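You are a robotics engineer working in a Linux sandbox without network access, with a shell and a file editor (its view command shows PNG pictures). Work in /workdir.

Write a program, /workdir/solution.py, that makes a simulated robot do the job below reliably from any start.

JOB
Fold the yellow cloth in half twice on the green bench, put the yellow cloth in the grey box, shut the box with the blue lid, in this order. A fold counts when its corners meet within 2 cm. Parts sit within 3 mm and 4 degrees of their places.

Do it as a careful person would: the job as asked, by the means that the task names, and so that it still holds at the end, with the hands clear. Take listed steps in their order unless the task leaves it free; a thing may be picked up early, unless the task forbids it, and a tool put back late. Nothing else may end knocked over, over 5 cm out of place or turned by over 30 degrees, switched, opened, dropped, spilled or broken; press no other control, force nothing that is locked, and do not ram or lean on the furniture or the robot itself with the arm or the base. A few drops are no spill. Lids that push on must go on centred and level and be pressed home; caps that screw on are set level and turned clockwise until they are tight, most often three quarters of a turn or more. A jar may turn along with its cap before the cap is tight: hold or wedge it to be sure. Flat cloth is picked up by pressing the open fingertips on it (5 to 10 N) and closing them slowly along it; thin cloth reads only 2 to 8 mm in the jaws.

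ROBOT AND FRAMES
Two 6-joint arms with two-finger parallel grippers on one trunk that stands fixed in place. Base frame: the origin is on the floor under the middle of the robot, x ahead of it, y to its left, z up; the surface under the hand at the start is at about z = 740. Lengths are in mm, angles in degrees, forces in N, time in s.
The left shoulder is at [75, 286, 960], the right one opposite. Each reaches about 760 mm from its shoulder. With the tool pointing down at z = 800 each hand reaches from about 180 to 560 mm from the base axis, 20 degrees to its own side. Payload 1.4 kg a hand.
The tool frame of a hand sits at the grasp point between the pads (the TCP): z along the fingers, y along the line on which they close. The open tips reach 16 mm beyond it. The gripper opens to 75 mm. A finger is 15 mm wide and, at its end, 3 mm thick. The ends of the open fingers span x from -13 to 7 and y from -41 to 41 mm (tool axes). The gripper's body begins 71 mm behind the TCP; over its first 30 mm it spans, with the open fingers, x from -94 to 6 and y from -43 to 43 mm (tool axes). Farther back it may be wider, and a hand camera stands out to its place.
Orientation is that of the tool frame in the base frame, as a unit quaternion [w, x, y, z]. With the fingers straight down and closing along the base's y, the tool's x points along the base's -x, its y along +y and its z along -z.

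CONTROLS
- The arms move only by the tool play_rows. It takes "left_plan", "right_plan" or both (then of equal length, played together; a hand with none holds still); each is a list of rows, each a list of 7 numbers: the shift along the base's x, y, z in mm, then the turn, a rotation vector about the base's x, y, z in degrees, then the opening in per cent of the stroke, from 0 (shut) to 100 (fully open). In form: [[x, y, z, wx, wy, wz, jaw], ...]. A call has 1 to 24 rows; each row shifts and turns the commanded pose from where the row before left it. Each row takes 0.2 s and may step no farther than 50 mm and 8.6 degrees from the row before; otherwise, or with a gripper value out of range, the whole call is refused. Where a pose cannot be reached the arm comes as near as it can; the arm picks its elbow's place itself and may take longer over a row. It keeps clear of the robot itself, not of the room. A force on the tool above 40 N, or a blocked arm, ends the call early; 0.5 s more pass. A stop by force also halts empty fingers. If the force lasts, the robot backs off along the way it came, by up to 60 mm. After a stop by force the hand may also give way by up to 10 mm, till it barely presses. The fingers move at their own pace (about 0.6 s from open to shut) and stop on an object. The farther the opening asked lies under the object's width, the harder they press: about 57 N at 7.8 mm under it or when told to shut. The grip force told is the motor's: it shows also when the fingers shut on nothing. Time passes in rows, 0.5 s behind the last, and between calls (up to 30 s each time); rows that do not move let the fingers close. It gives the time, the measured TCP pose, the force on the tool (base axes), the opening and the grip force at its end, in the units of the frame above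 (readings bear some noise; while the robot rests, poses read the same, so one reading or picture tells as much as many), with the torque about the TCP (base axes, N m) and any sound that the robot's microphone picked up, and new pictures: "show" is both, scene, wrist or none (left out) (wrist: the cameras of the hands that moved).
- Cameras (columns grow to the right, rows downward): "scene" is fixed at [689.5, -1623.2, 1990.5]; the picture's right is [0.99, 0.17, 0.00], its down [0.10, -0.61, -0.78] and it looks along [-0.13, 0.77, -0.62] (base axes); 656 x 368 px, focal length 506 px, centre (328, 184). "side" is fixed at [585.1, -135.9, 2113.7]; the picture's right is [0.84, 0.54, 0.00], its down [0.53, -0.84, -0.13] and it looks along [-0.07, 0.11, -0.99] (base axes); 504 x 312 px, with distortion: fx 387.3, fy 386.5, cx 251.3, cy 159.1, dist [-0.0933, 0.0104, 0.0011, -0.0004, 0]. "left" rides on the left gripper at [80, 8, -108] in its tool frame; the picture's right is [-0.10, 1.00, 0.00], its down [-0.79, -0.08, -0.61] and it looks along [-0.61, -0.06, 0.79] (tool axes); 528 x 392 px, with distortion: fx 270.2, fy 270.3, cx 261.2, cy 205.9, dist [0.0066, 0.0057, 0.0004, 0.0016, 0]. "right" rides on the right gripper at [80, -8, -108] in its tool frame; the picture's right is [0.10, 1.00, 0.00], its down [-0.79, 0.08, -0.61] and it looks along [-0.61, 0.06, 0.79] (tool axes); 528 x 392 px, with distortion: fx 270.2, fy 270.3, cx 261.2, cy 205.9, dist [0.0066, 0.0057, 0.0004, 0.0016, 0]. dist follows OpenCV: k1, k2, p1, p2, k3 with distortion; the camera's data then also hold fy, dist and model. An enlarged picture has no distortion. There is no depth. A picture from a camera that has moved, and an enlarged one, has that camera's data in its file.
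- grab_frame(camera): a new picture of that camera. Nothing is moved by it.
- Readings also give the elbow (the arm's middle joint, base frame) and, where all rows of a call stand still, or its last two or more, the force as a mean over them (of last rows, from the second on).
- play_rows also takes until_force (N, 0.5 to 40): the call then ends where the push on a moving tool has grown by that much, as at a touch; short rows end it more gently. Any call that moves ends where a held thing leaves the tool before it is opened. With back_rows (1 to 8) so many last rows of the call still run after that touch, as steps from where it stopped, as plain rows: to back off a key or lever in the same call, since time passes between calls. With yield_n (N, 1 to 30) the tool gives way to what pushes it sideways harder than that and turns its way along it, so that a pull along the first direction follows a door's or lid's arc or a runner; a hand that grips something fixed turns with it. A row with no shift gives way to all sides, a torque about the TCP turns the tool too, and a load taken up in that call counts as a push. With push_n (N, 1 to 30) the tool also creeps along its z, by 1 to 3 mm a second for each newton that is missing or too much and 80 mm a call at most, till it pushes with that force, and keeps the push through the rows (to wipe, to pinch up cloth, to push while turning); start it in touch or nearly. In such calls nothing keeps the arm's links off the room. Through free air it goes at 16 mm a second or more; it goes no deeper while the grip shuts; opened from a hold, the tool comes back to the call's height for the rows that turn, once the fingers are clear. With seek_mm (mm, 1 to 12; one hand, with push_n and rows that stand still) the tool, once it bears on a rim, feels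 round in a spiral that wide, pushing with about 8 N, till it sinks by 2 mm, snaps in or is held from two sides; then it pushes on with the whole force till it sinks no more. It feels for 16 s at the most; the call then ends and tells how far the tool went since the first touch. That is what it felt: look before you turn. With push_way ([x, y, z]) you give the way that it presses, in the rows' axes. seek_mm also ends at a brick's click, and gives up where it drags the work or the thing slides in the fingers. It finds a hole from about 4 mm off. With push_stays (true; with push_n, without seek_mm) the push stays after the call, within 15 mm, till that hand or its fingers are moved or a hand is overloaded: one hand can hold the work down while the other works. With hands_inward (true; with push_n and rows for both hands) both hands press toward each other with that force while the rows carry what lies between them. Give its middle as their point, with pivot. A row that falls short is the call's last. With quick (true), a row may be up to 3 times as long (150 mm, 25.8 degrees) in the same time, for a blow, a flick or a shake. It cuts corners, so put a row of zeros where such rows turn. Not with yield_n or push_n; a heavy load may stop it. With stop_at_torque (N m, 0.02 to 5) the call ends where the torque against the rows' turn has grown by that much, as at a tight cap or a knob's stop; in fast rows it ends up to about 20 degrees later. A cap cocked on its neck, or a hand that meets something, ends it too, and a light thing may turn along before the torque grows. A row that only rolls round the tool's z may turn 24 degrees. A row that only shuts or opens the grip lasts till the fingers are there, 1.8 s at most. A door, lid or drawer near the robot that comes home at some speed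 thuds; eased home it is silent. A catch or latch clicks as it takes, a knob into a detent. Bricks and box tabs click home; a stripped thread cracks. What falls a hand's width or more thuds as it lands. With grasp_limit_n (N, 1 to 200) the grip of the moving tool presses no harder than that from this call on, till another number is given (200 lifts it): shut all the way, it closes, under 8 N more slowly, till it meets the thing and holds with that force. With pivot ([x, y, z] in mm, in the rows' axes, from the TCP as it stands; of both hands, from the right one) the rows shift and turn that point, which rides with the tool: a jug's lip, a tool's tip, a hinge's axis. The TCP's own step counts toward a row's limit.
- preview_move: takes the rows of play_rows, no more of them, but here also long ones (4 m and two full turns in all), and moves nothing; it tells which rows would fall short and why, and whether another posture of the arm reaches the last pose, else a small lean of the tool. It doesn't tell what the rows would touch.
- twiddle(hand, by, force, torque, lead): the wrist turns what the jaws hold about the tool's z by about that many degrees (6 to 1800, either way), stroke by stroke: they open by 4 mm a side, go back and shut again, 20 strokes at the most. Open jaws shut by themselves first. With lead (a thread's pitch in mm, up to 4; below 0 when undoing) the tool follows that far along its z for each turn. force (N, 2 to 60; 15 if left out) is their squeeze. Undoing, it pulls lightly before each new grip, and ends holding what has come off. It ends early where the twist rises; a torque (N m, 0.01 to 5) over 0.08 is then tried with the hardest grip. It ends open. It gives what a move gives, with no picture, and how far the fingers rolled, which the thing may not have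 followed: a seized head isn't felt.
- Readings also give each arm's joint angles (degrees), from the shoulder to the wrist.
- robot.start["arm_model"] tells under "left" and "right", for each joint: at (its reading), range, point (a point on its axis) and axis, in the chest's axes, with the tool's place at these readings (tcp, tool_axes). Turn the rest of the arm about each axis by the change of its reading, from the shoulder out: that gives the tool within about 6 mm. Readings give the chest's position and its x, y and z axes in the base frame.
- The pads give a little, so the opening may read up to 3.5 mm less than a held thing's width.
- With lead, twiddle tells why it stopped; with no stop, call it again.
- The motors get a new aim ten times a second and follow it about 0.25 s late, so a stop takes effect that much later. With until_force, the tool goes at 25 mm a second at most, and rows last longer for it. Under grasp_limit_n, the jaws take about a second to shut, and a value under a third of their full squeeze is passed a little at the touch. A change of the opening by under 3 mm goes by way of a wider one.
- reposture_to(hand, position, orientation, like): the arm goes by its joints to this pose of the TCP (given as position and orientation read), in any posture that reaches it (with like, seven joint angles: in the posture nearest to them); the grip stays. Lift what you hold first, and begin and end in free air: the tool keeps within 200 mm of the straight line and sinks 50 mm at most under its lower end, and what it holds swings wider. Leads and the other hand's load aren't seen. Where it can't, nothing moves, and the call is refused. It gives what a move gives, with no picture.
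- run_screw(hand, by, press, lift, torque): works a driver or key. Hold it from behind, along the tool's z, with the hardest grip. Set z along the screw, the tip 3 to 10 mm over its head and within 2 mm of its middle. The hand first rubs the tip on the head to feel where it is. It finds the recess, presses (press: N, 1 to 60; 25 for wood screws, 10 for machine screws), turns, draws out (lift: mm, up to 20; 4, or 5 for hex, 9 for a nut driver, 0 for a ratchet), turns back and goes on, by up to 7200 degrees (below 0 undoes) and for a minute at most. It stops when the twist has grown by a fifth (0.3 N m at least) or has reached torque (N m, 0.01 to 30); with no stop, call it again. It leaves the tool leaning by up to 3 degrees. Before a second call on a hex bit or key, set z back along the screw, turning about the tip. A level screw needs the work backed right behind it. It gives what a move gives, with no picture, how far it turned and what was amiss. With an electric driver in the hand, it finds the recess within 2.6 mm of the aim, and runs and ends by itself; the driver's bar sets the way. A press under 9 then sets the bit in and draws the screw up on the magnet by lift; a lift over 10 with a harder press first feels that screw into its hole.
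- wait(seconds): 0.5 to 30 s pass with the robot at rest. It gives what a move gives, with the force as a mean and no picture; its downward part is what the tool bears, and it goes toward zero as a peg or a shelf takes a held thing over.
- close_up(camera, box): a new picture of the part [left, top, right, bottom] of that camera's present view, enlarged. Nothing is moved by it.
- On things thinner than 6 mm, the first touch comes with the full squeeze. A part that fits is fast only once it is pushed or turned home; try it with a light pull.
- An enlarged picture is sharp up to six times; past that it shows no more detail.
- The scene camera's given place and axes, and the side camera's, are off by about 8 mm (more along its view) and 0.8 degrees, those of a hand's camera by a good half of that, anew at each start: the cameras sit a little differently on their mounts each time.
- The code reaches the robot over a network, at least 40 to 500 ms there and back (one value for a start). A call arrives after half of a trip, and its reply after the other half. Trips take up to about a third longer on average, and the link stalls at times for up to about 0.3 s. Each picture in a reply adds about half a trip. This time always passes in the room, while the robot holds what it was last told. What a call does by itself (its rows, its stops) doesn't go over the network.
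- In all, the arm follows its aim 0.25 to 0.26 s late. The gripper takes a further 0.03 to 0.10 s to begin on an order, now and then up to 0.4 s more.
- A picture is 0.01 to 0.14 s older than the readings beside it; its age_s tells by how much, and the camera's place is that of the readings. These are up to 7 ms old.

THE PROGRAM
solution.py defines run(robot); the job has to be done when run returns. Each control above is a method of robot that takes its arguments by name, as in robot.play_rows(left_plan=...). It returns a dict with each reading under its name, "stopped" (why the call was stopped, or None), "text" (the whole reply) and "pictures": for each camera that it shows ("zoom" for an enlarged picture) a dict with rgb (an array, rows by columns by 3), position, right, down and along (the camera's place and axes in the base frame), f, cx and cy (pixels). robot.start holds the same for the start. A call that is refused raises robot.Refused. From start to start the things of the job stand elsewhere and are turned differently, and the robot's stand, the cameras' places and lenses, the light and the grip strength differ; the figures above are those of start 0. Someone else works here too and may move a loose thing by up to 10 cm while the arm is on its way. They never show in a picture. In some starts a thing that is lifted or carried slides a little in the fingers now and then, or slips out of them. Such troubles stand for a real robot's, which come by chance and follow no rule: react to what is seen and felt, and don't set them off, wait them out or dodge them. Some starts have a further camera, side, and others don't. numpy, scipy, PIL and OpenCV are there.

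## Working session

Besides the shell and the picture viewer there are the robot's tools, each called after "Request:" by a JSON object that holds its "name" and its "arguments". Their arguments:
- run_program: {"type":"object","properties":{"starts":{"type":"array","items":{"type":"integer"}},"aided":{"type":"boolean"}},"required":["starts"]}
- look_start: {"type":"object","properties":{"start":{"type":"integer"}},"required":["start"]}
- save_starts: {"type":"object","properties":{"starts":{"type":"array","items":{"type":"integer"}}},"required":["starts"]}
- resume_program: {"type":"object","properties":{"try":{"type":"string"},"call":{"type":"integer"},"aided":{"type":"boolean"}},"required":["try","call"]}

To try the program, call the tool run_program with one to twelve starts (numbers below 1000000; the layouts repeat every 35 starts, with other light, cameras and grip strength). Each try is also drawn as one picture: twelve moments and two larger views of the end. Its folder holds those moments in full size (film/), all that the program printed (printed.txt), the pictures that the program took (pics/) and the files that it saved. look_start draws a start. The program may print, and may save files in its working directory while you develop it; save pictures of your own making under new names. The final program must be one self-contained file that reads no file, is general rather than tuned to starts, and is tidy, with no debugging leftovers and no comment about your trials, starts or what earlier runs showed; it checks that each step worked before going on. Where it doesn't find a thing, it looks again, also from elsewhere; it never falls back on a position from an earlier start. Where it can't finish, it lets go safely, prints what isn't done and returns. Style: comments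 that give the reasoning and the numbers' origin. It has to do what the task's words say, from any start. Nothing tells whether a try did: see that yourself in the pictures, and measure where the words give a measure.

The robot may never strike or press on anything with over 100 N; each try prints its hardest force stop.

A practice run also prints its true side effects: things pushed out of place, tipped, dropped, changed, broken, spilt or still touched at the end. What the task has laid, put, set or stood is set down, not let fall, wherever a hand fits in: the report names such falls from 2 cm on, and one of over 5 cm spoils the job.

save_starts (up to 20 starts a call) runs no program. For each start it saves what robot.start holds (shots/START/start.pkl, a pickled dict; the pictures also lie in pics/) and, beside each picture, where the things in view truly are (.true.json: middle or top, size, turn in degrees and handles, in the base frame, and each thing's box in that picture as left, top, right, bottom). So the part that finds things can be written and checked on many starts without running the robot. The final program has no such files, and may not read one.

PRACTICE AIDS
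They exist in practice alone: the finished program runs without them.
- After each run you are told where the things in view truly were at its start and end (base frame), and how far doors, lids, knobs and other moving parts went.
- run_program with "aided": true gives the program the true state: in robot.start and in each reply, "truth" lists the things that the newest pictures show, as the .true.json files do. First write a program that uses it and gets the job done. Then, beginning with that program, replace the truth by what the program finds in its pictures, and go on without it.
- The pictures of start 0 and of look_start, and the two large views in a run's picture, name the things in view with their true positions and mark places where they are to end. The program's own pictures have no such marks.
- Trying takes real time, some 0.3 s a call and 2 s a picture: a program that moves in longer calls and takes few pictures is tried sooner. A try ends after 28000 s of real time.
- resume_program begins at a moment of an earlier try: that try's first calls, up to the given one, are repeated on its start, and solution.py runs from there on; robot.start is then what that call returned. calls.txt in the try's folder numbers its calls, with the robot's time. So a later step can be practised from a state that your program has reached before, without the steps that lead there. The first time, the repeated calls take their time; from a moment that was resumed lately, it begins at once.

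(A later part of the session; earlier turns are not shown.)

```bash
cd /workdir && cat src/c_cloth.py
```

```text
def pair(rig, middle, angle, span, tilts, lean=0.0):
    across = heading(angle + 90)
    return {arm: (middle + arm.side * span / 2 * across, turn(-lean * across) @ hand_axes(angle - 90 * arm.side, tilt))
            for arm, tilt in zip(rig.arms, tilts)}


def in_reach(poses, spare):
    return all(arm.reaches(tip + 8 * UP + spare * way, rot, 4.0)
               for arm, (tip, rot) in poses.items() for way in (unit((tip - arm.base) * [1, 1, 0]), -AHEAD))


def jaw_steps(opening):
    return list(np.linspace(opening, 0, 2 + int(opening / 6))[1:]) + [0, 0]


def part(rig, poses):
    """Takes the hands up and away from each other."""
    rig.move([raised({arm: (tip + 40 * rot[:, 0] * [1, 1, 0], rot) for arm, (tip, rot) in poses.items()}, 70)], 70)


def unpinch(rig, grips, opening, force):
    rig.press(grips, force)
    rig.hold(list(grips), list(np.linspace(0, opening + 8, 8)[1:]) + [opening + 8])
    rig.move([grips, raised(grips, 30)], 70)
    part(rig, shifted(grips, 30 * UP))


def carry(rig, stations, speed):
    rig.move([eased(poses) for poses in stations], speed)
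    show(rig, "carry", list(stations[0]), stations[-1])  #D
    if min(arm.width for arm in stations[0]) < EMPTY:
        raise Trouble("the cloth slipped out of the fingers")


def sheet_line(sheet):
    left = sheet.facing(heading(90))
    ends = [sheet.on_edge(k) - 12 * sheet.normals[k] for k in (left, (left + 2) % 4)]
    line = ends[0] - ends[1]
    return (ends[0] + ends[1]) / 2 + UP, bearing(line) - 90, np.linalg.norm(line)


def sheet_tilts(rig, middle, angle, span, spare):
    return next((np.array(tilts, float) for tilts in ((15, 15), (24, 15), (15, 24), (24, 24))
                 if in_reach(pair(rig, middle, angle, span, tilts), spare)), None)


def draw_near(rig, sheet):
    """Pulls the cloth by its near edge to where both hands reach the fold line."""
    room, (middle, angle, span) = rig.room(), sheet_line(sheet)
    rim = np.array([sheet.on_edge(k, share) for k in range(4) for share in np.linspace(0, 1, 7)])
    shifts = [np.array([x, y, 0.0]) for x in range(-250, 10, 10) for y in range(-150, 160, 10)]
    shifts.sort(key=lambda shift: math.hypot(shift[0], 2 * shift[1]) + 5 * max(0, 15 - room(rim + shift).min()))
    shift = next((shift for shift in shifts if sheet_tilts(rig, middle + shift, angle, span, 20) is not None), None)
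    if shift is None:
        raise Trouble("the cloth cannot be brought within reach")
    note("draw near", shift)  #D
    near = sheet.facing(-AHEAD)
    poses = {arm: (sheet.on_edge(near, 0.5 - 0.37 * arm.side) - 15 * sheet.normals[near] + UP, hand_axes(0, 25)) for arm in rig.arms}
    rig.travel(raised(poses, 80), 25)
    rig.move([raised(poses, 7)], 70)
    rig.press(poses, 5)
    rig.follow({arm: [arm.order(tip + t * shift, rot, -5 * UP) for t in np.linspace(0.2, 1, 5)] for arm, (tip, rot) in poses.items()}, 50)
    poses = shifted(poses, shift)
    rig.move([poses, raised(poses, 80)], 70)
    rig.places["cloth"] = sheet.middle + shift


def strip_laying(rig, site, angle, span):
    way, across, drop, drag = heading(angle), heading(angle + 90), (rig.size - 38) / 2, P["drag1"]
    end, path = site + way * (drop - rig.size / 4), []
    for back, high, aside, slope, lean in (
            (drop + drag + 10, drop + 15, P["sa"] + P["sb"], P["slope1"], 0), (drop + drag - 5, drop - 8, P["sb"], P["slope1"], 6),
            (drag + 20, 30, 0, 0, 10), (drag, 20, 0, 0, 10), (0, 16, 0, 0, 10)):
        poses = pair(rig, end - back * way + high * UP + aside * across, angle, span, (10, 10), -lean)
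        path.append({arm: (tip - UP * arm.side * slope / 2, turn(UP * toe) @ rot) for (arm, (tip, rot)), toe in zip(poses.items(), P["toes"])})
    return path


def strip_site(rig):
    room, size, sites = rig.room(), rig.size, []
    for angle in (-40, -45, -50):
        way, across = heading(angle), heading(angle + 90)
        rim = np.array([a * way + b * across for a in (-size / 4 - P["drag1"], -size / 4, 0, size / 4)
                        for b in np.linspace(-size / 2, size / 2, 9)])
        for x in range(380, 510, 10):
            for y in range(-100, 60, 10):
                site = np.array([x, y, rig.bench])
                grips = pair(rig, site + UP, angle + 90, size / 2 - 15, (P["near"], P["far"]))
                if rig.gap(hull([grips], P["opening"])) > 15 and in_reach(grips, 12):
                    cost = (1.5 * max(0, 12 - room(site + rim[9:]).min()) + 2 * max(0, 12 - rig.gap(site + rim))
                            + 0.5 * abs(angle + 45) + 0.1 * math.hypot(x - 410, y - 10))
                    sites.append((cost, site, angle))
    plans = []
    for cost, site, angle in sorted(sites, key=lambda choice: choice[0])[:60]:
        path = strip_laying(rig, site, angle, size - 16)
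        cost += 0.5 * max(arm.ease(*pose)[1] for poses in path[::4] for arm, pose in poses.items())
        plans.append((cost, site, angle, path))
    for cost, site, angle, path in sorted(plans, key=lambda plan: plan[0])[:30]:
        path = [eased(poses) for poses in path + [shifted(path[-1], 30 * heading(angle) - 10 * UP)]]
        if cost < np.inf and rig.gap(hull(path, 30)) > 12 and rig.allows(path):
            note("strip site", cost, site, angle)  #D
            return site, angle
    raise Trouble("there is no room to lay the cloth")


def reaches_from(rig, arm, inward, way):
    start = arm.tip() * [1, 1, 0] + UP * (rig.bench + 2) + inward
    view = rig.look(arm)
    return [extent(view, start, sign * way) for sign in (-1, 1)]


def fold_sheet(rig, sheet):
    middle, angle, span = sheet_line(sheet)
    tilts, opening = sheet_tilts(rig, middle, angle, span, 4), P["open1"]
    if tilts is None:
        draw_near(rig, sheet)
        return
    rig.travel(raised(pair(rig, middle, angle, span + 40, tilts), 100), opening)
    site, final = strip_site(rig)
    views = [rig.look(arm) for arm in rig.arms]
    if not lies_still(views, sheet):
        raise Trouble("the cloth has been moved")
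    sheet = trace_sheet(views, rig.bench, 1.5, sheet.corners)
    middle, angle, span = sheet_line(sheet)
    grips = pair(rig, middle, angle, span, tilts)
    grips = {arm: (tip + off * heading(angle), rot) for (arm, (tip, rot)), off in zip(grips.items(), P["offs"])}
    rig.move([raised(grips, 60), shifted(grips, 7 * UP)], 80)
    rig.settle(shifted(grips, 7 * UP))
    if not lies_still([rig.look(arm) for arm in rig.arms], sheet):
        raise Trouble("the cloth has been moved")
    rig.press(grips, 7)
    rig.hold(rig.arms, jaw_steps(opening))
    flaps = [length for arm in rig.arms for length in reaches_from(rig, arm, -14 * arm.side * heading(angle + 90), heading(angle))]
    note("extent", flaps, [arm.width for arm in rig.arms])  #D
    if not all(EMPTY < arm.width < 10 for arm in rig.arms):
        unpinch(rig, grips, opening, 7)
        raise Trouble("the fingers did not get the cloth")
    for arm in rig.arms:
        arm.trim = np.zeros(6)
    rig.move([grips], 80)
    span += 8
    path = strip_laying(rig, site, final, span)
    over = np.mean([tip for tip, _ in path[0].values()], axis=0)
    top = over[2] - middle[2]
    carry(rig, [pair(rig, middle + high * UP, angle, span, tilts) for high in (15, 60, 100, top)], 70)
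    start = middle + top * UP
    carry(rig, [pair(rig, start + t * (over - start) + 35 * math.sin(math.pi * t) ** 0.5 * UP, angle + t * (final - angle),
                     span, tilts + t * (10 - tilts)) for t in (0.15, 0.5, 0.85)] + [path[0]], 90)
    rig.places["cloth"] = site
    carry(rig, path[1:], 50)
    way, jaws = heading(final), [5, 10, 16, 24, 30]
    track = [eased(shifted(path[-1], way * jaw / 2)) for jaw in jaws]
    rig.play({arm: [arm.order(*poses[arm]) for poses in track] for arm in rig.arms}, jaws)
    end = shifted(path[-1], way * (15 + P["push"]) - P["down"] * UP)
    rig.move([eased(end), raised(end, 22), raised(end, 70)], 60)


def packet_laying(rig, site, span):
    drop, drag = (rig.size - 38) / 2, P["drag"]
    end, path = site - AHEAD * (drop - rig.size / 4), []
    for back, high, aside, lean, slope in (
            (drop + drag + 10, drop + 12, P["diag"], 22, 0), (drop + drag - 30, drop - 14, P["diag"], 26, P["slope"]),
            (drag - 5, 34, 0, 45, P["slope"]), (drag - 30, 22, 0, 45, 0), (0, 16, 0, 45, 0)):
        poses = pair(rig, end + [back, aside, high], 0, span, (24, 24), lean)
        path.append({arm: (tip - UP * arm.side * slope / 2, turn(UP * toe) @ rot) for (arm, (tip, rot)), toe in zip(poses.items(), P["toes2"])})
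    return path


def packet_site(rig):
    room, box, quarter = rig.room(), rig.places["box"], rig.size / 4
    rim = np.array([[a, b, 0] for a in (-quarter, 0, quarter, quarter + P["drag"]) for b in (-quarter, 0, quarter + 10)])
    wanted = np.array([np.clip(box[0][0], 440, 460), max(-30, box[0][1] + BOX.half + quarter + 150), rig.bench])
    sites = [wanted + [x, y, 0] for x in range(-30, 40, 10) for y in range(-40, 70, 10)]
    sites.sort(key=lambda site: 3 * max(0, 20 - room(site + rim).min()) + np.linalg.norm(site - wanted))
    for site in sites[:30]:
        path = [eased(poses) for poses in packet_laying(rig, site, 2 * quarter - 30)]
        if rig.gap(hull(path, 30)) > 10 and rig.allows(path):
            note("packet site", site, site - wanted)  #D
            return site
    raise Trouble("there is no room to lay the cloth")


def strip_ends(rig, strip):
    """The middles of the strip's open edge (left hand) and of its spine (right hand), and the way between them."""
    near = strip.facing(heading(135))
    out = unit(strip.normals[near] - strip.normals[near - 2])
    centre = (strip.on_edge((near + 1) % 4) + strip.on_edge((near + 3) % 4)) / 2
    return {arm: centre + out * ((strip.on_edge(k % 4) - centre) @ out) for arm, k in zip(rig.arms, (near, near + 2))}, out


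def strip_grips(rig, ends, insets, high, tilts=(28, 12)):
    out = unit(ends[rig.left] - ends[rig.right])
    a, b = ends[rig.left] - insets[0] * out, ends[rig.right] + insets[1] * out
    return eased(pair(rig, (a + b) / 2 + high * UP, bearing(out) - 90, (a - b) @ out, tilts))


def deepen(rig, ends, grips):
    """Lifts the ridge a little and takes it anew, farther in, with the left hand."""
    left, out = rig.left, unit(ends[rig.left] - ends[rig.right])
    ridge, deep = (strip_grips(rig, ends, (inset, P["si"]), 10, (32, 20)) for inset in (P["oi"], P["deep"]))
    low = {left: (deep[left][0] + (P["relow"] - 10) * UP + P["reshift"] * np.cross(out, UP), deep[left][1])}
    rig.move([grips, shifted(ridge, 4 * UP), ridge], 60)
    rig.hold([left], [10, 25, P["reopen"], P["reopen"]])
    rig.move([{left: shifted(poses, 4 * UP)[left]} for poses in (ridge, deep)] + [low], 50)
    rig.settle(low, 1.5)
    rig.hold([left], jaw_steps(P["reopen"]))
    if left.width > 10:
        rig.hold([left], [P["reopen"]] * 2 + jaw_steps(P["reopen"]))
    left.trim = np.zeros(6)
    note("regrip", reaches_from(rig, left, -30 * out, np.cross(out, UP)), left.width, rig.right.width)  #D
    return deep


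def pinch_strip(rig, ends, out):
    left, right, opening = rig.left, rig.right, P["opening"]
    near = strip_grips(rig, ends, (-6, -4), 26)
    rig.move([near], 80)
    rig.settle(near, 2)
    for arm in rig.arms:
        shift = edge_shift(rig.look(arm), ends[arm], -arm.side * out, opening / 2 + 8, 1)
        note("edge again", arm.name, shift)  #D
        if shift is None:
            raise Trouble("the cloth has been moved")
        ends[arm] = ends[arm] - arm.side * shift * out
    hands = rig.arms
    for inset in P["oi"] + np.array([0, -1.5, 1.5]):
        grips = strip_grips(rig, ends, (inset, P["si"]), 1)
        edge = {left: grips[left]}
        rig.move([{arm: shifted(grips, 9 * UP)[arm] for arm in hands}], 80, opening)
        rig.settle(shifted(edge, 9 * UP), 0.7)
        rig.press({arm: grips[arm] for arm in hands}, P["force"])
        rig.hold(hands, jaw_steps(opening))
        note("extents", [reaches_from(rig, arm, -arm.side * 30 * out, np.cross(out, UP)) for arm in hands], left.width, right.width)  #D
        if not EMPTY < right.width < 12:
            break
        for arm in hands:
            arm.trim = np.zeros(6)
        if 1.85 < left.width < 12:
            grips = deepen(rig, ends, grips)
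            if 2.7 < left.width < 12 and right.width > EMPTY:
                return grips
            grips = strip_grips(rig, ends, (P["deep"], P["si"]), 1)
        hands = [left]
        rig.move([grips], 40)
        rig.press({left: grips[left]}, P["force"])
        rig.hold(hands, list(np.linspace(0, opening + 8, 8)[1:]) + [opening + 8])
        rig.move([{left: shifted(grips, high * UP)[left]} for high in (0, 22)], 60)
    unpinch(rig, grips, opening, P["force"])
    raise Trouble("the fingers did not get both layers")


def fold_strip(rig, strip):
    if rig.places["box"] is None:
        locate(rig, BOX, rig.right)
    ends, out = strip_ends(rig, strip)
    rig.travel(strip_grips(rig, ends, (-10, -10), 70), P["opening"])
    site = packet_site(rig)
    a, b = (tip for tip, _ in pinch_strip(rig, ends, out).values())
    middle, angle, span = (a + b) / 2, bearing(out) - 90, np.linalg.norm(a - b)
    path = packet_laying(rig, site, span)
    over = np.mean([tip for tip, _ in path[0].values()], axis=0)
    top = over[2] - middle[2]
    carry(rig, [pair(rig, middle + high * UP, angle, span, tilts) for high, tilts in ((15, (30, 21)), (60, (24, 24)), (100, (24, 24)), (top, (24, 24)))], 70)
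    start = middle + top * UP
    carry(rig, [pair(rig, start + t * (over - start) + 25 * math.sin(math.pi * t) ** 0.5 * UP, (1 - t) * angle, span, (24, 24), t * 22)
                for t in (0.15, 0.5, 0.85)] + [path[0]], 90)
    rig.places["cloth"] = site
    carry(rig, path[1:], 50)
    rig.hold(rig.arms, [5, 10, 16, 16])
    backs, jaws = (5, 12, 20, 28, 36, 44, 50, 50), (18, 22, 28, 36, 44, 52, 56, 56)
    track = [eased({arm: (tip - back * rot[:, 2], rot) for arm, (tip, rot) in eased(path[-1]).items()}) for back in backs]
    rig.play({arm: [arm.order(*poses[arm]) for poses in track] for arm in rig.arms}, jaws)
    part(rig, track[-1])


def folds(rig, sheet):
    """How often the cloth is halved, by the lengths of its outline."""
    sides = sorted((sheet.lengths[:2] + sheet.lengths[2:]) / 2 / rig.size)
    if not all(0.4 < side < 0.6 or side > 0.85 for side in sides):
        raise Trouble("the cloth lies crumpled")
    return sum(side < 0.6 for side in sides)


def fold(rig):
    sheet = survey(rig) if rig.size is None else inspect(rig)
    count = folds(rig, sheet)
    stage(rig, count, sheet)  #D
    if count < 2:
        (fold_sheet, fold_strip)[count](rig, sheet)
    return count == 2


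def loose_corner(view, corner, way):
    """Where the outermost of the two loose edges meet."""
    seen = view.on_level(view.cloth_border(1), corner[2] + 2) - corner
    seen = seen[np.linalg.norm(seen, axis=1) < 50]
    if len(seen) < 40:
        raise Trouble("the cloth has been moved")
    return corner + sum(np.percentile(seen @ side, 97) * side for side in (heading(way - 45), heading(way + 45)))


def find_grip(rig, packet):
    arm = rig.right
    k = int(np.argmax((packet.corners - packet.middle) @ heading(45)))
    way = bearing(packet.normals[k] + packet.normals[k - 1])
    above = {arm: (packet.corners[k] - P["depth"] * heading(way) + 35 * UP, hand_axes(way, 8))}
    rig.travel({**raised(above, 35), rig.left: rig.home(rig.left)}, STROKE)
    rig.move([eased(above)], 70)
    rig.settle(eased(above), 2)
    corner = loose_corner(rig.look(arm), packet.corners[k], way)
    note("corner", way, corner - packet.corners[k], arm.ease(above[arm][0] - 35 * UP, above[arm][1])[1])  #D
    return corner - P["depth"] * heading(way), way


def gather(rig, grip, way):
    """Sweeps the corner's layers together from both sides, farther in each time till all four are held."""
    arm = rig.right
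    grips = eased({arm: (grip, hand_axes(way, 8))})
    rig.move([shifted(grips, 35 * UP), shifted(grips, 9 * UP)], 60, STROKE)
    rig.settle(shifted(grips, 9 * UP))
    for step in P["steps"]:
        if step:
            rig.hold([arm], [15, 30, 45, 60, STROKE, STROKE])
            grips = shifted(grips, -step * heading(way))
            rig.move([shifted(grips, 2 * UP)], 30)
            rig.settle(shifted(grips, 2 * UP))
        rig.press(grips, 6)
        ez(rig, arm)  #D
        rig.hold([arm], list(np.linspace(STROKE, 0, 20)[1:]) + [0, 0])
        arm.trim = np.zeros(6)
        rig.move([grips], 60)
        note("gather", arm.width)  #D
        if arm.width > P["all4"]:
            break
    return grips


def square_up(rig, packet):
    arm = rig.right
    grip, way = find_grip(rig, packet)
    grips = gather(rig, grip, way)
    rig.hold([arm], [8, 16, 24, 32, 40, 40])
    rig.move([raised(grips, 40), raised(grips, 80)], 60)
    return grips[arm][0], way


def pack(rig, grip, way):
    arm, box = rig.right, rig.places["box"]
    grip = gather(rig, grip, way)[arm][0]
    final = -45 + wrap(bearing(box[1][:, 0]), 90)
    middle = box[0] * [1, 1, 0] + rig.bench * UP
    path = [{arm: (middle + along * heading(final) + high * UP, hand_axes(final, 18 if high > 100 else 22))} for along, high in (
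        (-200, 170), (-172, 110), (-135, 72), (-60, P["cross"]), (20, P["cross"] - 10), (P["end"] - 27, 25), (P["end"], 12))]
    rise = [grip + up * UP - 0.3 * min(up, 160) * heading(way) for up in (15, 110, 170)]
    over = path[0][arm][0]
    carry(rig, [{arm: (place, hand_axes(way, tilt))} for place, tilt in zip(rise, (8, 18, 18))], 70)
    carry(rig, [{arm: (rise[-1] + t * (over - rise[-1]), hand_axes(way + t * (final - way), 18))} for t in (0.25, 0.5, 0.75, 1)], 90)
    carry(rig, path[1:4], 50)
    carry(rig, path[4:], 50)
    rig.hold([arm], [8, 14, 20, 26, 32, 32])
    rig.move([raised(path[-1], 40), raised(path[-1], 80)], 60)


def tuck(rig, box, over):
    """Draws cloth that lies over the rim in, with a fingertip on the cloth inside."""
    arm = rig.right
    side = box[1] @ np.r_[np.clip(over[:2], -52, 52), 0]
    start = {arm: ((box[0] + side) * [1, 1, 0] + UP * (rig.bench + 10), hand_axes(0, 15))}
    end = shifted(start, -30 * unit(side))
    rig.travel(raised(start, 90), 0)
    rig.move([eased(start)], 50)
    rig.follow({arm: [arm.order(*eased(poses)[arm], -4 * UP) for poses in (start, end)]}, 30)
    rig.move([raised(end, 10), raised(end, 90)], 60)


def stow(rig):
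    box, view = locate(rig, BOX, rig.right)
    rows, columns = np.nonzero(ndimage.binary_opening(view.yellow, iterations=2))
    seen = (view.on_level(np.c_[columns, rows], box[0][2]) - box[0]) @ box[1]
    out = np.abs(seen[:, :2]).max(axis=1) - BOX.half
    note("in box", (out < -3).sum(), ((out > -3) & (out < 40)).sum(), out[out < 40].max() if (out < 40).any() else None)  #D
    if (out < -3).sum() < 2000:
        packet = inspect(rig)
        grip, way = square_up(rig, packet)
        stage(rig, 3, (grip, way))  #D
        pack(rig, grip, way)
        stage(rig, 4, None)  #D
        return False
    over = seen[(out > -3) & (out < 40)]
    if len(over) > 15:
        tuck(rig, box, over.mean(axis=0))
    return len(over) <= 15
```

```bash
cd /workdir && cat src/dbg.py dev/wrap.py dev/ev.py
```

```text
import pickle, builtins, time
np.set_printoptions(precision=1,suppress=True,linewidth=220,legacy='1.25')
_LOG=open('log.txt','w'); _N=[0]; _T={}
def note(*a): builtins.print(*[round(float(x),2) if isinstance(x,(float,np.floating)) else x for x in a],file=_LOG,flush=True)
def keep(rgb,tag):
    _N[0]+=1; cv2.imwrite(f'z{_N[0]:02d}_{tag}.png',rgb[...,::-1])
def snap(rig,arm,tag):
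    v=rig.look(arm); keep(v.rgb,tag+'_'+arm.name[0]); return v
def show(rig,tag,arms=None,goal=None):
    for a in arms or rig.arms:
        g=''
        if goal: G=goal[a]; g=('err',a.tip()-G[0],turn_vector(a.pose()[1]@G[1].T))
        note(tag,a.name[0],rig.reply['time_s'],a.tip(),*g,'F',a.force,'w',a.width)
def zoom(rig,cam,P,mm,tag=''):
    p=rig.start0['pictures'][cam]
    c=View(p).pixels(P)[0]; r=mm*p['f']/np.linalg.norm(np.array(P)-p['position']); h,w=p['rgb'].shape[:2]
    rr=rig.robot.close_up(camera=cam,box=[int(max(0,c[0]-r)),int(max(0,c[1]-r*.7)),int(min(w,c[0]+r)),int(min(h,c[1]+r*.7))])
    keep(rr['pictures']['zoom']['rgb'],tag)
def truth(rig,tag):
    r=rig.robot.grab_frame(camera='right')
    for t in r.get('truth',[]):
        if t['name'] in('blue lid','grey box'): note('  truth',tag,t['name'],t['centre'],t['yaw'],t['tilt'],t['foot_top_z'])
class Counter:
    def __init__(s,robot): s._r=robot; s.n=0; s.t=0
    def __getattr__(s,k):
        v=getattr(s._r,k)
        if callable(v) and k!='Refused':
            def f(**kw):
                s.n+=1; r=v(**kw); s.t=r.get('time_s',s.t)
                for t in r.get('truth',[]):
                    if 'centre' in t:
                        o=_T.get(t['name'])
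                        if o is None or np.linalg.norm(np.array(o)-t['centre'])>(1.5 if t['name']=='grey box' else 8):
                            note('  [moved]',s.n,s.t,t['name'],t['centre'],t.get('yaw','')); _T[t['name']]=t['centre']
                snd=[l for l in r.get('text','').split('\n') if 'sound' in l or 'heard' in l]
                if snd: note('  [sound]',s.n,s.t,snd)
                return r
            return f
        return v
def begin(rig):
    rig.start0=rig.robot.start; rig.robot=Counter(rig.robot); note('cameras',rig.fixed)
def checkpoint(rig,name,**kw):
    rig.hold(rig.arms[:1],[rig.arms[0].jaw])
    st={k:v for k,v in rig.start0.items()}; st['pictures']={c:{k:(v if k!='rgb' else np.zeros_like(v)) for k,v in p.items()} for c,p in st['pictures'].items()}
    pickle.dump(dict(start=st,arms=[(a.errors,a.command,a.jaw) for a in rig.arms],bench=rig.bench,free=rig.free,places=rig.places,n=rig.robot.n,kw=kw),open(f'{name}_{rig.robot.n}.ck','wb'))
    note('CHECKPOINT',name,'call',rig.robot.n)
def resume(robot):
    import base64,zlib,types
    d=pickle.loads(zlib.decompress(base64.b64decode(CK)))
    rig=Rig(types.SimpleNamespace(start=d['start'])); rig.robot=Counter(robot); rig.robot.n=d['n']; rig.bench=d['bench']; rig.reply=robot.start
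    rig.start0=d['start']; rig.free=d['free']; rig.places=d['places']
    for a,(e,c,j) in zip(rig.arms,d['arms']): a.errors,a.command,a.jaw=e,c,j; a.read(robot.start); a.adrift=False
    return rig,d['kw']
def draw(rig,views,sheet,tag,marks=(),size=220):
    c=sheet.middle; g=np.stack(np.meshgrid(np.arange(size,-size,-1.),np.arange(size,-size,-1.),2.0,indexing='ij'),-1)[:,:,0]+c
    for v in views:
        px=v.pixels(g).reshape(2*size,2*size,2).astype(np.float32)
        im=cv2.remap(v.rgb,px[...,0],px[...,1],cv2.INTER_CUBIC)
        P=lambda p:(int(size-(p[1]-c[1])),int(size-(p[0]-c[0])))
        for k in range(4):
            for t in np.linspace(0,1,21): cv2.circle(im,P(sheet.on_edge(k,t)),1,(255,0,0),-1)
        for m in marks: cv2.circle(im,P(m),3,(0,0,255),-1)
        keep(im,tag+'_'+(v.arm.name[0] if v.arm else 'f'))
def closeup(rig,arm,P,tag,z=3,half=45,step=.2):
    v=View(rig.start0['pictures'][arm.name],arm); c=v.pixels(P)[0]
    r=half*1.5*v.focal/np.linalg.norm(P-v.place)
    box=[int(max(0,c[0]-r)),int(max(0,c[1]-r)),int(min(528,c[0]+r)),int(min(392,c[1]+r))]
    if box[2]-box[0]<20 or box[3]-box[1]<20: return
    pic=rig.robot.close_up(camera=arm.name,box=box)['pictures']['zoom']; w=View(pic,arm)
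    ax=np.arange(half,-half,-step); g=np.stack(np.meshgrid(ax,ax,z,indexing='ij'),-1)[:,:,0]+P
    px=w.pixels(g).reshape(len(ax),len(ax),2).astype(np.float32); im=cv2.remap(w.rgb,px[...,0],px[...,1],cv2.INTER_CUBIC)
    n=int(10/step); im=np.clip(im.astype(np.float32)*2.6-1.6*cv2.GaussianBlur(im,(0,0),1.2/step),0,255).astype(np.uint8); im[n//2::n,n//2::n]=(255,0,0); im[n//2+1::n,n//2::n]=(255,0,0); im[n//2::n,n//2+1::n]=(255,0,0); im[n//2+1::n,n//2+1::n]=(255,0,0); keep(im,tag)
def corner_views(rig,sheet,folds,loose):
    if not folds: return
    k=sheet.facing(loose); P=sorted((sheet.corners[k],sheet.corners[(k+1)%4]),key=lambda p:-p[1])
    if folds==1:
        goals={a:viewpoint(a,p,240,-30*a.side,-5,14) for a,p in zip(rig.arms,P)}
        view_from(rig,goals)
        for a,p in zip(rig.arms,P): closeup(rig,a,p,'Xc1',half=35)
    else:
        a=rig.right
        rig.travel({rig.left:rig.home(rig.left),a:viewpoint(a,sheet.middle+[-10,0,0],320,0,-12,18)},75)
        closeup(rig,a,sheet.middle,'Xpacket',half=110,step=.4)
        side=getattr(rig,'open_side',None)
        if side:
            a=rig.left if side>0 else rig.right; w=rig.way; o=np.cross(UP,w)*side; C=max(sheet.corners,key=lambda p:p@(w+o))
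            rig.travel({rig.right:rig.home(rig.right)})
            rig.travel(eased({a:(C-25*w+10*o+45*UP,hand_axes(bearing(w)-80*side,25))}),75)
            v=View(rig.start0['pictures'][a.name],a); c=v.pixels(C)[0]; r=35*v.focal/np.linalg.norm(C-v.place)
            pic=rig.robot.close_up(camera=a.name,box=[int(max(0,c[0]-r)),int(max(0,c[1]-r)),int(min(528,c[0]+r)),int(min(392,c[1]+r))])['pictures']['zoom']
            im=pic['rgb'].copy(); w=View(pic,a)
            for p in w.pixels([C+i*rig.way+j*o+4*UP for i in range(-40,41,10) for j in range(-40,41,10)]): cv2.circle(im,(int(p[0]),int(p[1])),2,(255,0,0),-1)
            keep(im[::-1,::-1],'Xside')
def box_view(rig):
    a=rig.right; B=rig.places['box']
    rig.travel({a:viewpoint(a,B+[-10,0,-30],330,0,-12,18)},75)
    closeup(rig,a,B+[0,0,-41],'Xbox',half=105,step=.4)
def underside(rig,P):
    pass
def tipzoom(rig,arm,tag,w=70):
    v=View(rig.start0['pictures'][arm.name],arm); c=v.pixels(arm.tip())[0]
    pic=rig.robot.close_up(camera=arm.name,box=[int(c[0]-w*1.1),int(max(0,c[1]-w*1.2)),int(c[0]+w*1.1),int(min(392,c[1]+w*0.7))])['pictures']['zoom']
    keep(pic['rgb'][::-1,::-1],tag+'_'+arm.name[0])
LAYOUTS={0: [379.0, -26.0, 392.0, 344.0], 1: [479.0, -72.0, 436.0, 246.0], 2: [447.0, -26.0, 412.0, 326.0], 3: [392.0, 21.0, 432.0, 356.0], 4: [375.0, 2.0, 519.0, 420.0], 5: [485.0, -31.0, 489.0, 315.0], 6: [558.0, -131.0, 626.0, 242.0], 7: [515.0, -38.0, 479.0, 251.0], 8: [514.0, -42.0, 570.0, 317.0], 9: [396.0, -46.0, 459.0, 301.0], 10: [380.0, -56.0, 454.0, 301.0], 11: [448.0, -67.0, 377.0, 327.0], 12: [458.0, -19.0, 472.0, 371.0], 13: [426.0, -17.0, 504.0, 355.0], 14: [416.0, -40.0, 440.0, 389.0], 15: [434.0, -15.0, 448.0, 346.0], 16: [424.0, -136.0, 404.0, 256.0], 17: [499.0, -89.0, 532.0, 323.0], 18: [547.0, -85.0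, 544.0, 221.0], 19: [464.0, -10.0, 498.0, 382.0], 20: [449.0, 33.0, 538.0, 372.0], 21: [493.0, -42.0, 443.0, 329.0], 22: [412.0, -37.0, 371.0, 266.0], 23: [369.0, -37.0, 507.0, 324.0], 24: [454.0, -19.0, 629.0, 313.0], 25: [417.0, -14.0, 407.0, 409.0], 26: [469.0, -140.0, 509.0, 220.0], 27: [583.0, 47.0, 559.0, 362.0], 28: [524.0, 39.0, 567.0, 370.0], 29: [447.0, -70.0, 516.0, 322.0], 30: [489.0, -28.0, 411.0, 296.0], 31: [427.0, -10.0, 512.0, 299.0], 32: [478.0, -69.0, 513.0, 307.0], 33: [400.0, 29.0, 527.0, 418.0], 34: [455.0, -25.0, 583.0, 277.0]}
def which(robot):
    t={k['name']:k for k in robot.start['truth']}; c=[*t['yellow cloth']['centre'][:2],*t['blue lid']['centre'][:2]]
    return min(LAYOUTS,key=lambda n:np.abs(np.array(LAYOUTS[n])-c).sum())

def rect(rig,arm,C,u,w,half,step,z=3,sharp=True):
    """rectified close-up round C; picture up = u, picture left = w"""
    v=View(rig.start0['pictures'][arm.name],arm); px=v.pixels([C+a*half*u+b*half*w for a in(-1,1) for b in(-1,1)])
    box=np.r_[np.maximum(px.min(0)-2,0),np.minimum(px.max(0)+2,[528,392])].astype(int).tolist(); n=int(2*half/step)
    if box[2]-box[0]<12 or box[3]-box[1]<12: return np.zeros((n,n,3),np.uint8)
    z_=View(rig.robot.close_up(camera=arm.name,box=box)['pictures']['zoom'],arm)
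    ax=half-step*np.arange(n); g=C+ax[:,None,None]*u+ax[None,:,None]*w+z*UP
    px=z_.pixels(g).reshape(n,n,2).astype(np.float32); im=cv2.remap(z_.rgb,px[...,0],px[...,1],cv2.INTER_CUBIC)
    im=np.clip(im.astype(np.float32)*2.4-1.4*cv2.GaussianBlur(im,(0,0),5),0,255).astype(np.uint8)
    for a in np.arange(5,2*half,10):
        for b in np.arange(5,2*half,10): i,j=int(a/step),int(b/step); im[i:i+2,j:j+2]=(255,0,0)
    return im
_E=[]
def ev_add(im):
    _E.append(cv2.resize(im,(int(300*im.shape[1]/im.shape[0]),300),interpolation=cv2.INTER_AREA)); cv2.imwrite('ev.png',np.hstack(_E)[...,::-1])
def ev_strip(rig,s):
    a=rig.left; k=s.facing(heading(135)); n=s.normals[k]; al=np.cross(n,UP); ims=[]
    rig.travel({rig.right:rig.home(rig.right),a:viewpoint(a,s.on_edge(k)+10*n,250,bearing(-n),0,14)},75)
    for C in (s.corners[k]-8*al,s.on_edge(k),s.corners[(k+1)%4]+8*al): ims.append(rect(rig,a,C-5*n,al,n,25,.25,2))
    ev_add(np.vstack(ims))
def ev_packet(rig,s):
    a=rig.right; f=P['final']; X=heading(f); Y=heading(90+f)
    rig.travel({rig.left:rig.home(rig.left),a:viewpoint(a,s.middle+[0,-20,0],330,0,-12,18)},75)
    ev_add(rect(rig,a,s.middle,X,Y,105,.5))
    a=rig.left; C=max(s.corners,key=lambda p:p@(X+Y)); rig.travel({rig.right:rig.home(rig.right)})
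    rig.travel(eased({a:(C-25*X+10*Y+45*UP,hand_axes(-100+f,22))}),75)
    ev_add(rect(rig,a,C-12*X-12*Y,X,Y,35,.2))
def ev_box(rig):
    a=rig.right; B=rig.places['box'][0]-41*UP; Y=heading(90)
    rig.travel({a:viewpoint(a,B+[-10,0,10],330,0,-12,18)},75)
    ev_add(rect(rig,a,B,AHEAD,Y,105,.5))
    C=np.array([66 if P['spine']==1 else -66,66,0])
    rig.travel({a:viewpoint(a,B+C,200,0,-22,14)},75)
    ev_add(rect(rig,a,B+C,AHEAD,Y,35,.2))
def hang(rig,f,drop):
    if not P.get('stages'): return
    a=rig.left; X=heading(f); Y=heading(f+90); C=a.tip()+15*Y-drop*UP
    v=View(rig.start0['pictures'][a.name],a); c=v.pixels(C)[0]; r=45*v.focal/np.linalg.norm(C-v.place)
    pic=rig.robot.close_up(camera=a.name,box=[int(max(0,c[0]-r)),int(max(0,c[1]-r)),int(min(528,c[0]+r)),int(min(392,c[1]+r))])['pictures']['zoom']
    ev_add(pic['rgb'])
def stage(rig,f,d):
    if not P.get('stages'): return
    a=rig.left; X=heading(f); Y=heading(f+90); C=a.tip()*[1,1,0]+UP*rig.bench+d*X
    ev_add(rect(rig,a,C,X,Y,45,.25))
def ez(rig,arm,w=95):
    if not P.get('ez'): return
    v=View(rig.start0['pictures'][arm.name],arm); c=v.pixels(arm.tip())[0]
    pic=rig.robot.close_up(camera=arm.name,box=[int(c[0]-w),int(max(0,c[1]-w*1.3)),int(c[0]+w),int(min(392,c[1]+w*0.7))])['pictures']['zoom']
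    ev_add(pic['rgb'])
def ev_packet(rig,s,B=None):
    a=rig.right; f=0 if B is not None else P['final']; X=heading(f); Y=heading(90+f); M=s.middle if B is None else B
    rig.travel({rig.left:rig.home(rig.left),a:viewpoint(a,M+[0,-10,0],330,0,-12,18)},75)
    ev_add(rect(rig,a,M,X,Y,105,.5))
    C=max(s.corners,key=lambda p:p@(X+Y))-10*(X+Y) if B is None else B+68*(X-Y)
    rig.travel({a:viewpoint(a,C,200,30 if B is None else -30,-15,18)},75)
    ev_add(rect(rig,a,C,X,Y,35,.2,5))
def ev_box(rig): ev_packet(rig,None,rig.places['box'][0]-41*UP)
def cz(rig,arm,C,mm):
    v=View(rig.start0['pictures'][arm.name],arm); c=v.pixels(C)[0]; r=mm*v.focal/np.linalg.norm(C-v.place)
    box=[int(max(0,c[0]-r)),int(max(0,c[1]-r)),int(min(528,c[0]+r)),int(min(392,c[1]+r))]
    if box[2]-box[0]<12 or box[3]-box[1]<12: return ev_add(np.zeros((300,300,3),np.uint8))
    pic=rig.robot.close_up(camera=arm.name,box=box)['pictures']['zoom']; im=pic['rgb']; w=View(pic,arm)
    im=np.clip(im.astype(np.float32)*2.4-1.4*cv2.GaussianBlur(im,(0,0),5),0,255).astype(np.uint8)
    L=int(20*w.focal/np.linalg.norm(C-w.place)); im[-14:-10,10:10+L]=(255,0,0); ev_add(im)
def ev_fin(rig,way):
    if not P.get('fin'): return
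    a=rig.left; C=rig.right.tip()+18*heading(way)
    for d,yaw,tilt in((150,way-105,35),(150,way-90,35),(180,way-90,35),(180,way-75,30)):
        g={a:(C-d*heading(yaw)+10*UP,hand_axes(yaw,tilt))}
        if a.reaches(*g[a]) and rig.allows([g]): break
    rig.travel(g,75); cz(rig,a,C,45); rig.travel({a:rig.home(a)})
def ev_spike(rig,C):
    a=rig.left; yaw=-70; rig.travel({rig.right:rig.home(rig.right)})
    g=eased({a:(C-70*heading(yaw)+35*UP,hand_axes(yaw,38))})
    rig.travel(raised(g,60),75); rig.move([g],80); cz(rig,a,C+10*UP,45); _E[-1]=_E[-1][::-1,::-1]; rig.move([raised(g,80)],80); rig.travel({a:rig.home(a)})
def overhead(rig,M,tag):
    p=rig.start0['pictures']['side']; c=View(p).pixels(M)[0]; r=135*p['f']/np.linalg.norm(M-p['position'])
    v=View(rig.robot.close_up(camera='side',box=[int(c[0]-r),int(c[1]-r),int(c[0]+r),int(c[1]+r)])['pictures']['zoom'])
    ax=110-.5*np.arange(440); g=M+ax[:,None,None]*AHEAD+ax[None,:,None]*heading(90)+8*UP
    px=v.pixels(g).reshape(440,440,2).astype(np.float32); cv2.imwrite(f'o_{tag}.png',cv2.remap(v.rgb,px[...,0],px[...,1],cv2.INTER_CUBIC)[...,::-1])
def relays(rig,site,size,span,path):
    if not P.get('relays'): return path
    import json
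    def pic(n,v):
        overhead(rig,(rig.left.tip()+rig.right.tip())/2*[1,1,0]+UP*rig.bench+75*AHEAD,n); note('RELAY',json.dumps([n,v,rig.left.width,rig.right.width]))
    pic(0,{}); base=dict(P); R=np.random.default_rng(int(abs(rig.start0['pictures']['scene']['position'][0])*1000)+P.get('seed',0))
    for n in range(1,P['count']+1):
        for _ in range(6):
            v={k:x[R.integers(len(x))] for k,x in P['relays'].items()}
            P.update(base); P.update(v); path=strip_path(rig,site,size,span)
            up=[pair(rig,site+[x,0,z],0,span,(24,24),22) for x,z in((-20,70),(30,130),(70,175))]
            if rig.allows([eased(p) for p in up+path]): break
        else: break
        carry(rig,up+[path[0]],100)
        carry(rig,path[1:],P['speed']); pic(n,v)
    return path
D=dict(off=1.5,lean1=10,drag1=30,push=15,down=6,oi=4,si=7,far=12,near=28,opening=38,force=6,pull=0,lean2=45,rehigh=10,extra=4,reopen=54,deep=22,drag=90,skim=30,low=16,diag=-10,off2=0,final=0,slope=10,askew=0,relow=6,reshift=8,entry=-45,out=200,hang=170,cross=62,end=78,wiggle=0,twist=0,slack=0,
       depth=34,gtilt=8,gforce=6,ltilt=22,htilt=18,fwd=14,peel=0.3,glow=8,length=175,trail=40,bdrag=30,deeper=0,reopen2=75,fin=1,steps=(9,),slide=1,lean0=22,slope0=0,mid=34,slope2=0,tiltl=24,tiltr=24,twistl=0,speed=50)
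def low_view(rig,a,C,direction,dist=170,high=85,mm=42):
    best=None
    for dd in (0,8,16,24,32):
      d=direction+dd*(1 if direction<-90 else 0)*a.side
      for yaw in d+np.array([0,15,-15,25,-25,32,-32]):
        for tilt in (30,20,38,10,0):
            rot=hand_axes(yaw,tilt); cam=C*[1,1,0]+UP*(rig.bench+high)-dist*heading(d); tip=cam+rot@(TIP-a.mount[0])
            if tip[2]<rig.bench+32: cam=cam+UP*(rig.bench+32-tip[2]); tip=cam+rot@(TIP-a.mount[0])
            l=(C-cam)@(rot@a.mount[1]); u,v=l[:2]/l[2]
            if l[2]>0 and abs(u)<.72 and -.55<v<.1 and a.reaches(tip,rot,4):
                c=dd*2+cam[2]-rig.bench-high
                if best is None or c<best[0]: best=c,tip,rot
    if best is None: return ev_add(np.zeros((300,450,3),np.uint8))
    g={a:best[1:]}; rig.travel(raised(g,50),75); rig.move([g],90)
    v=View(rig.start0['pictures'][a.name],a); c=v.pixels(C+10*UP)[0]; r=mm*v.focal/((C-v.place)@v.axes[:,2])*1.2
    box=[int(max(0,c[0]-r)),int(max(0,c[1]-r)),int(min(528,c[0]+r)),int(min(392,c[1]+r))]
    w=View(rig.robot.close_up(camera=a.name,box=box)['pictures']['zoom'],a)
    s=unit(C+10*UP-w.place); R=unit(np.cross(s,UP)); U=np.cross(R,s); st=.18
    g_=C+10*UP+(mm-st*np.arange(int(2*mm/st)))[None,:,None]*-R+(27-st*np.arange(300))[:,None,None]*U
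    px=w.pixels(g_).reshape(*g_.shape[:2],2).astype(np.float32); im=cv2.remap(w.rgb,px[...,0],px[...,1],cv2.INTER_CUBIC)
    im=np.clip(im.astype(np.float32)*2.6-1.6*cv2.GaussianBlur(im,(0,0),6),0,255).astype(np.uint8)
    for k in range(0,im.shape[1]-2,1):
        if int(k*st/10)!=int((k+1)*st/10): im[-12:,k:k+2]=(255,0,0); im[:6,k:k+2]=(255,0,0)
    cv2.putText(im,f'{bearing(s):.0f} {np.degrees(np.arcsin(-s[2])):.0f}',(im.shape[1]-90,24),0,.6,(255,255,255),1)
    ev_add(im); rig.move([raised(g,60)],90)
def ev_corner(rig,s):
    a=rig.left; X=heading(P['final']); Y=heading(P['final']+90); C=max(s.corners,key=lambda p:p@(X+Y))-10*(X+Y)
    rig.travel({rig.right:rig.home(rig.right),a:rig.home(a)})
    overhead(rig,s.middle,'e'); im=cv2.imread('o_e.png')[...,::-1]; ev_add(np.clip(im*3.-2.*cv2.GaussianBlur(im,(0,0),3),0,255).astype(np.uint8))
    low_view(rig,a,C,-90+P['final']); rig.travel({a:rig.home(a)})

def ev_strip(rig,s):
    a=rig.left; k=s.facing(heading(135)); n=s.normals[k]; al=np.cross(n,UP); ims=[]
    rig.travel({rig.right:rig.home(rig.right),a:viewpoint(a,s.on_edge(k)+10*n,250,bearing(-n),0,14)},75)
    for C in (s.corners[k]-8*al,s.on_edge(k),s.corners[(k+1)%4]+8*al): ims.append(rect(rig,a,C-5*n,al,n,25,.25,2))
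    ev_add(np.hstack([i[:,:140] for i in ims]))

D.update(sa=0,sb=0,sc=0,slope1=0,skim1=15,mid1=30,low1=16,slack1=0,slack1a=0,twist1=0,toe1=0,speed1=50)
def over_tile(rig,M,u,w,half=32,step=.4):
    p=rig.start0['pictures']['side']; c=View(p).pixels(M)[0]; r=80*p['f']/np.linalg.norm(M-p['position'])
    v=View(rig.robot.close_up(camera='side',box=[int(c[0]-r),int(c[1]-r),int(c[0]+r),int(c[1]+r)])['pictures']['zoom'])
    G=lambda M,h,st:(M+(h-st*np.arange(int(2*h/st)))[:,None,None]*u+(h-st*np.arange(int(2*h/st)))[None,:,None]*w+3*UP)
    g=G(M,55,1.); y=v.at(v.yellow,v.pixels(g)).reshape(g.shape[:2]); pts=g[y]
    if len(pts): M=M+(np.percentile((pts-M)@u,99)-14)*u+(np.percentile((pts-M)@w,99)-14)*w
    g=G(M,half,step); px=v.pixels(g).reshape(*g.shape[:2],2).astype(np.float32); im=cv2.remap(v.rgb,px[...,0],px[...,1],cv2.INTER_CUBIC)
    return np.clip(im*3.5-2.5*cv2.GaussianBlur(im,(0,0),4),0,255).astype(np.uint8)
def strip_pic(rig,site,angle,size,tag):
    w=-heading(angle); al=heading(angle+90); M=site+w*size/4
    a=over_tile(rig,M+al*(size/2-10),al,w); b=over_tile(rig,M-al*(size/2-10),-al,w)
    im=np.vstack([a,b[::-1]]); cv2.putText(im,tag,(2,165),0,.45,(255,255,255),1); _N[0]+=1; cv2.imwrite(f's_{_N[0]:02d}.png',im[...,::-1])
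def relays1(rig,site,angle,size,span,path):
    if not P.get('relays1'): return path
    strip_pic(rig,site,angle,size,'base'); base=dict(P)
    for v in P['relays1']:
        P.update(base); P.update(v); path=strip_laying(rig,site,angle,size,span)
        up=[pair(rig,site+x*heading(angle)+z*UP,angle,span,(10,10)) for x,z in((20,70),(-30,130),(-70,185))]
        if not rig.allows([eased(p) for p in up+path]): note('SKIP',v); continue
        carry(rig,up+[path[0]],100)
        carry(rig,path[1:],P['speed1']); strip_pic(rig,site,angle,size,','.join(f'{k}={x}' for k,x in v.items()))
    return path

D.update(toes=(32,-16),toes2=(0,0),sa=20,sb=10,slope1=-15,open1=36,offs=(0.5,-1),reshift=-1,reopen=54,depth=32,steps=(0,8,7,6),all4=5.1,final=0,push=15)
class Done(BaseException): pass
def setup(rig):
    global P
    robot=rig.robot; begin(rig); V=VAR.get(which(robot),{}); R=np.random.default_rng(int(abs(robot.start['pictures']['scene']['position'][0])*1000)); V={**{k:v[R.integers(len(v))] for k,v in VAR.get('rand',{}).items()},**V}; P={**D,**VAR.get('all',{}),**V}; note('VAR',V)
def stage(rig,n,x):
    if n==1 and P.get('evs'): ev_strip(rig,x)
    if n==2:
        ev_corner(rig,x)
        if P.get('only2'): raise Done
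    if n==3:
        grip,way=x; a=rig.right; M=rig.places['cloth']; rig.travel({a:rig.home(a)}); overhead(rig,M,'q'); im=cv2.imread('o_q.png')[...,::-1]; ev_add(np.clip(im*3.-2.*cv2.GaussianBlur(im,(0,0),3),0,255).astype(np.uint8))
        if P.get('spike'): ev_spike(rig,grip+18*heading(way))
        rig.travel(eased({a:(grip+70*UP,hand_axes(way,10))}),65)
    if n==4:
        ev_box(rig)
        if P.get('only4'): raise Done

_run=run
def run(robot):
    import traceback
    try: _run(robot)
    except BaseException as e: note('TROUBLE crash',repr(e),[f'{f.name}:{f.lineno}' for f in traceback.extract_tb(e.__traceback__)][1:])
import sys,glob,cv2,numpy as np,os
runs=sorted(os.listdir('/workdir/runs')); n=sys.argv[1] if len(sys.argv)>1 and sys.argv[1]!='-' else runs[-1][:3]
ds=sorted(glob.glob(f'/workdir/runs/{n}_*'),key=lambda d:int(d.split('start')[-1]))
if len(sys.argv)>2: ds=ds[int(sys.argv[2]):int(sys.argv[3])]
ims=[]
for d in ds:
    if os.path.exists(d+'/ev.png'):
        im=cv2.imread(d+'/ev.png'); im=cv2.resize(im,None,fx=float(os.environ.get("S",.7)),fy=float(os.environ.get("S",.7)),interpolation=cv2.INTER_AREA); cv2.putText(im,d.split('start')[-1],(3,20),0,0.7,(255,255,255),2); ims.append(im)
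W=max(i.shape[1] for i in ims); ims=[np.pad(i,((0,3),(0,W+4-i.shape[1]),(0,0))) for i in ims]
c=max(1,1750//W)
while len(ims)%c: ims.append(ims[0]*0)
cv2.imwrite('/workdir/dev/m.png',np.vstack([np.hstack(ims[k:k+c]) for k in range(0,len(ims),c)]))
```

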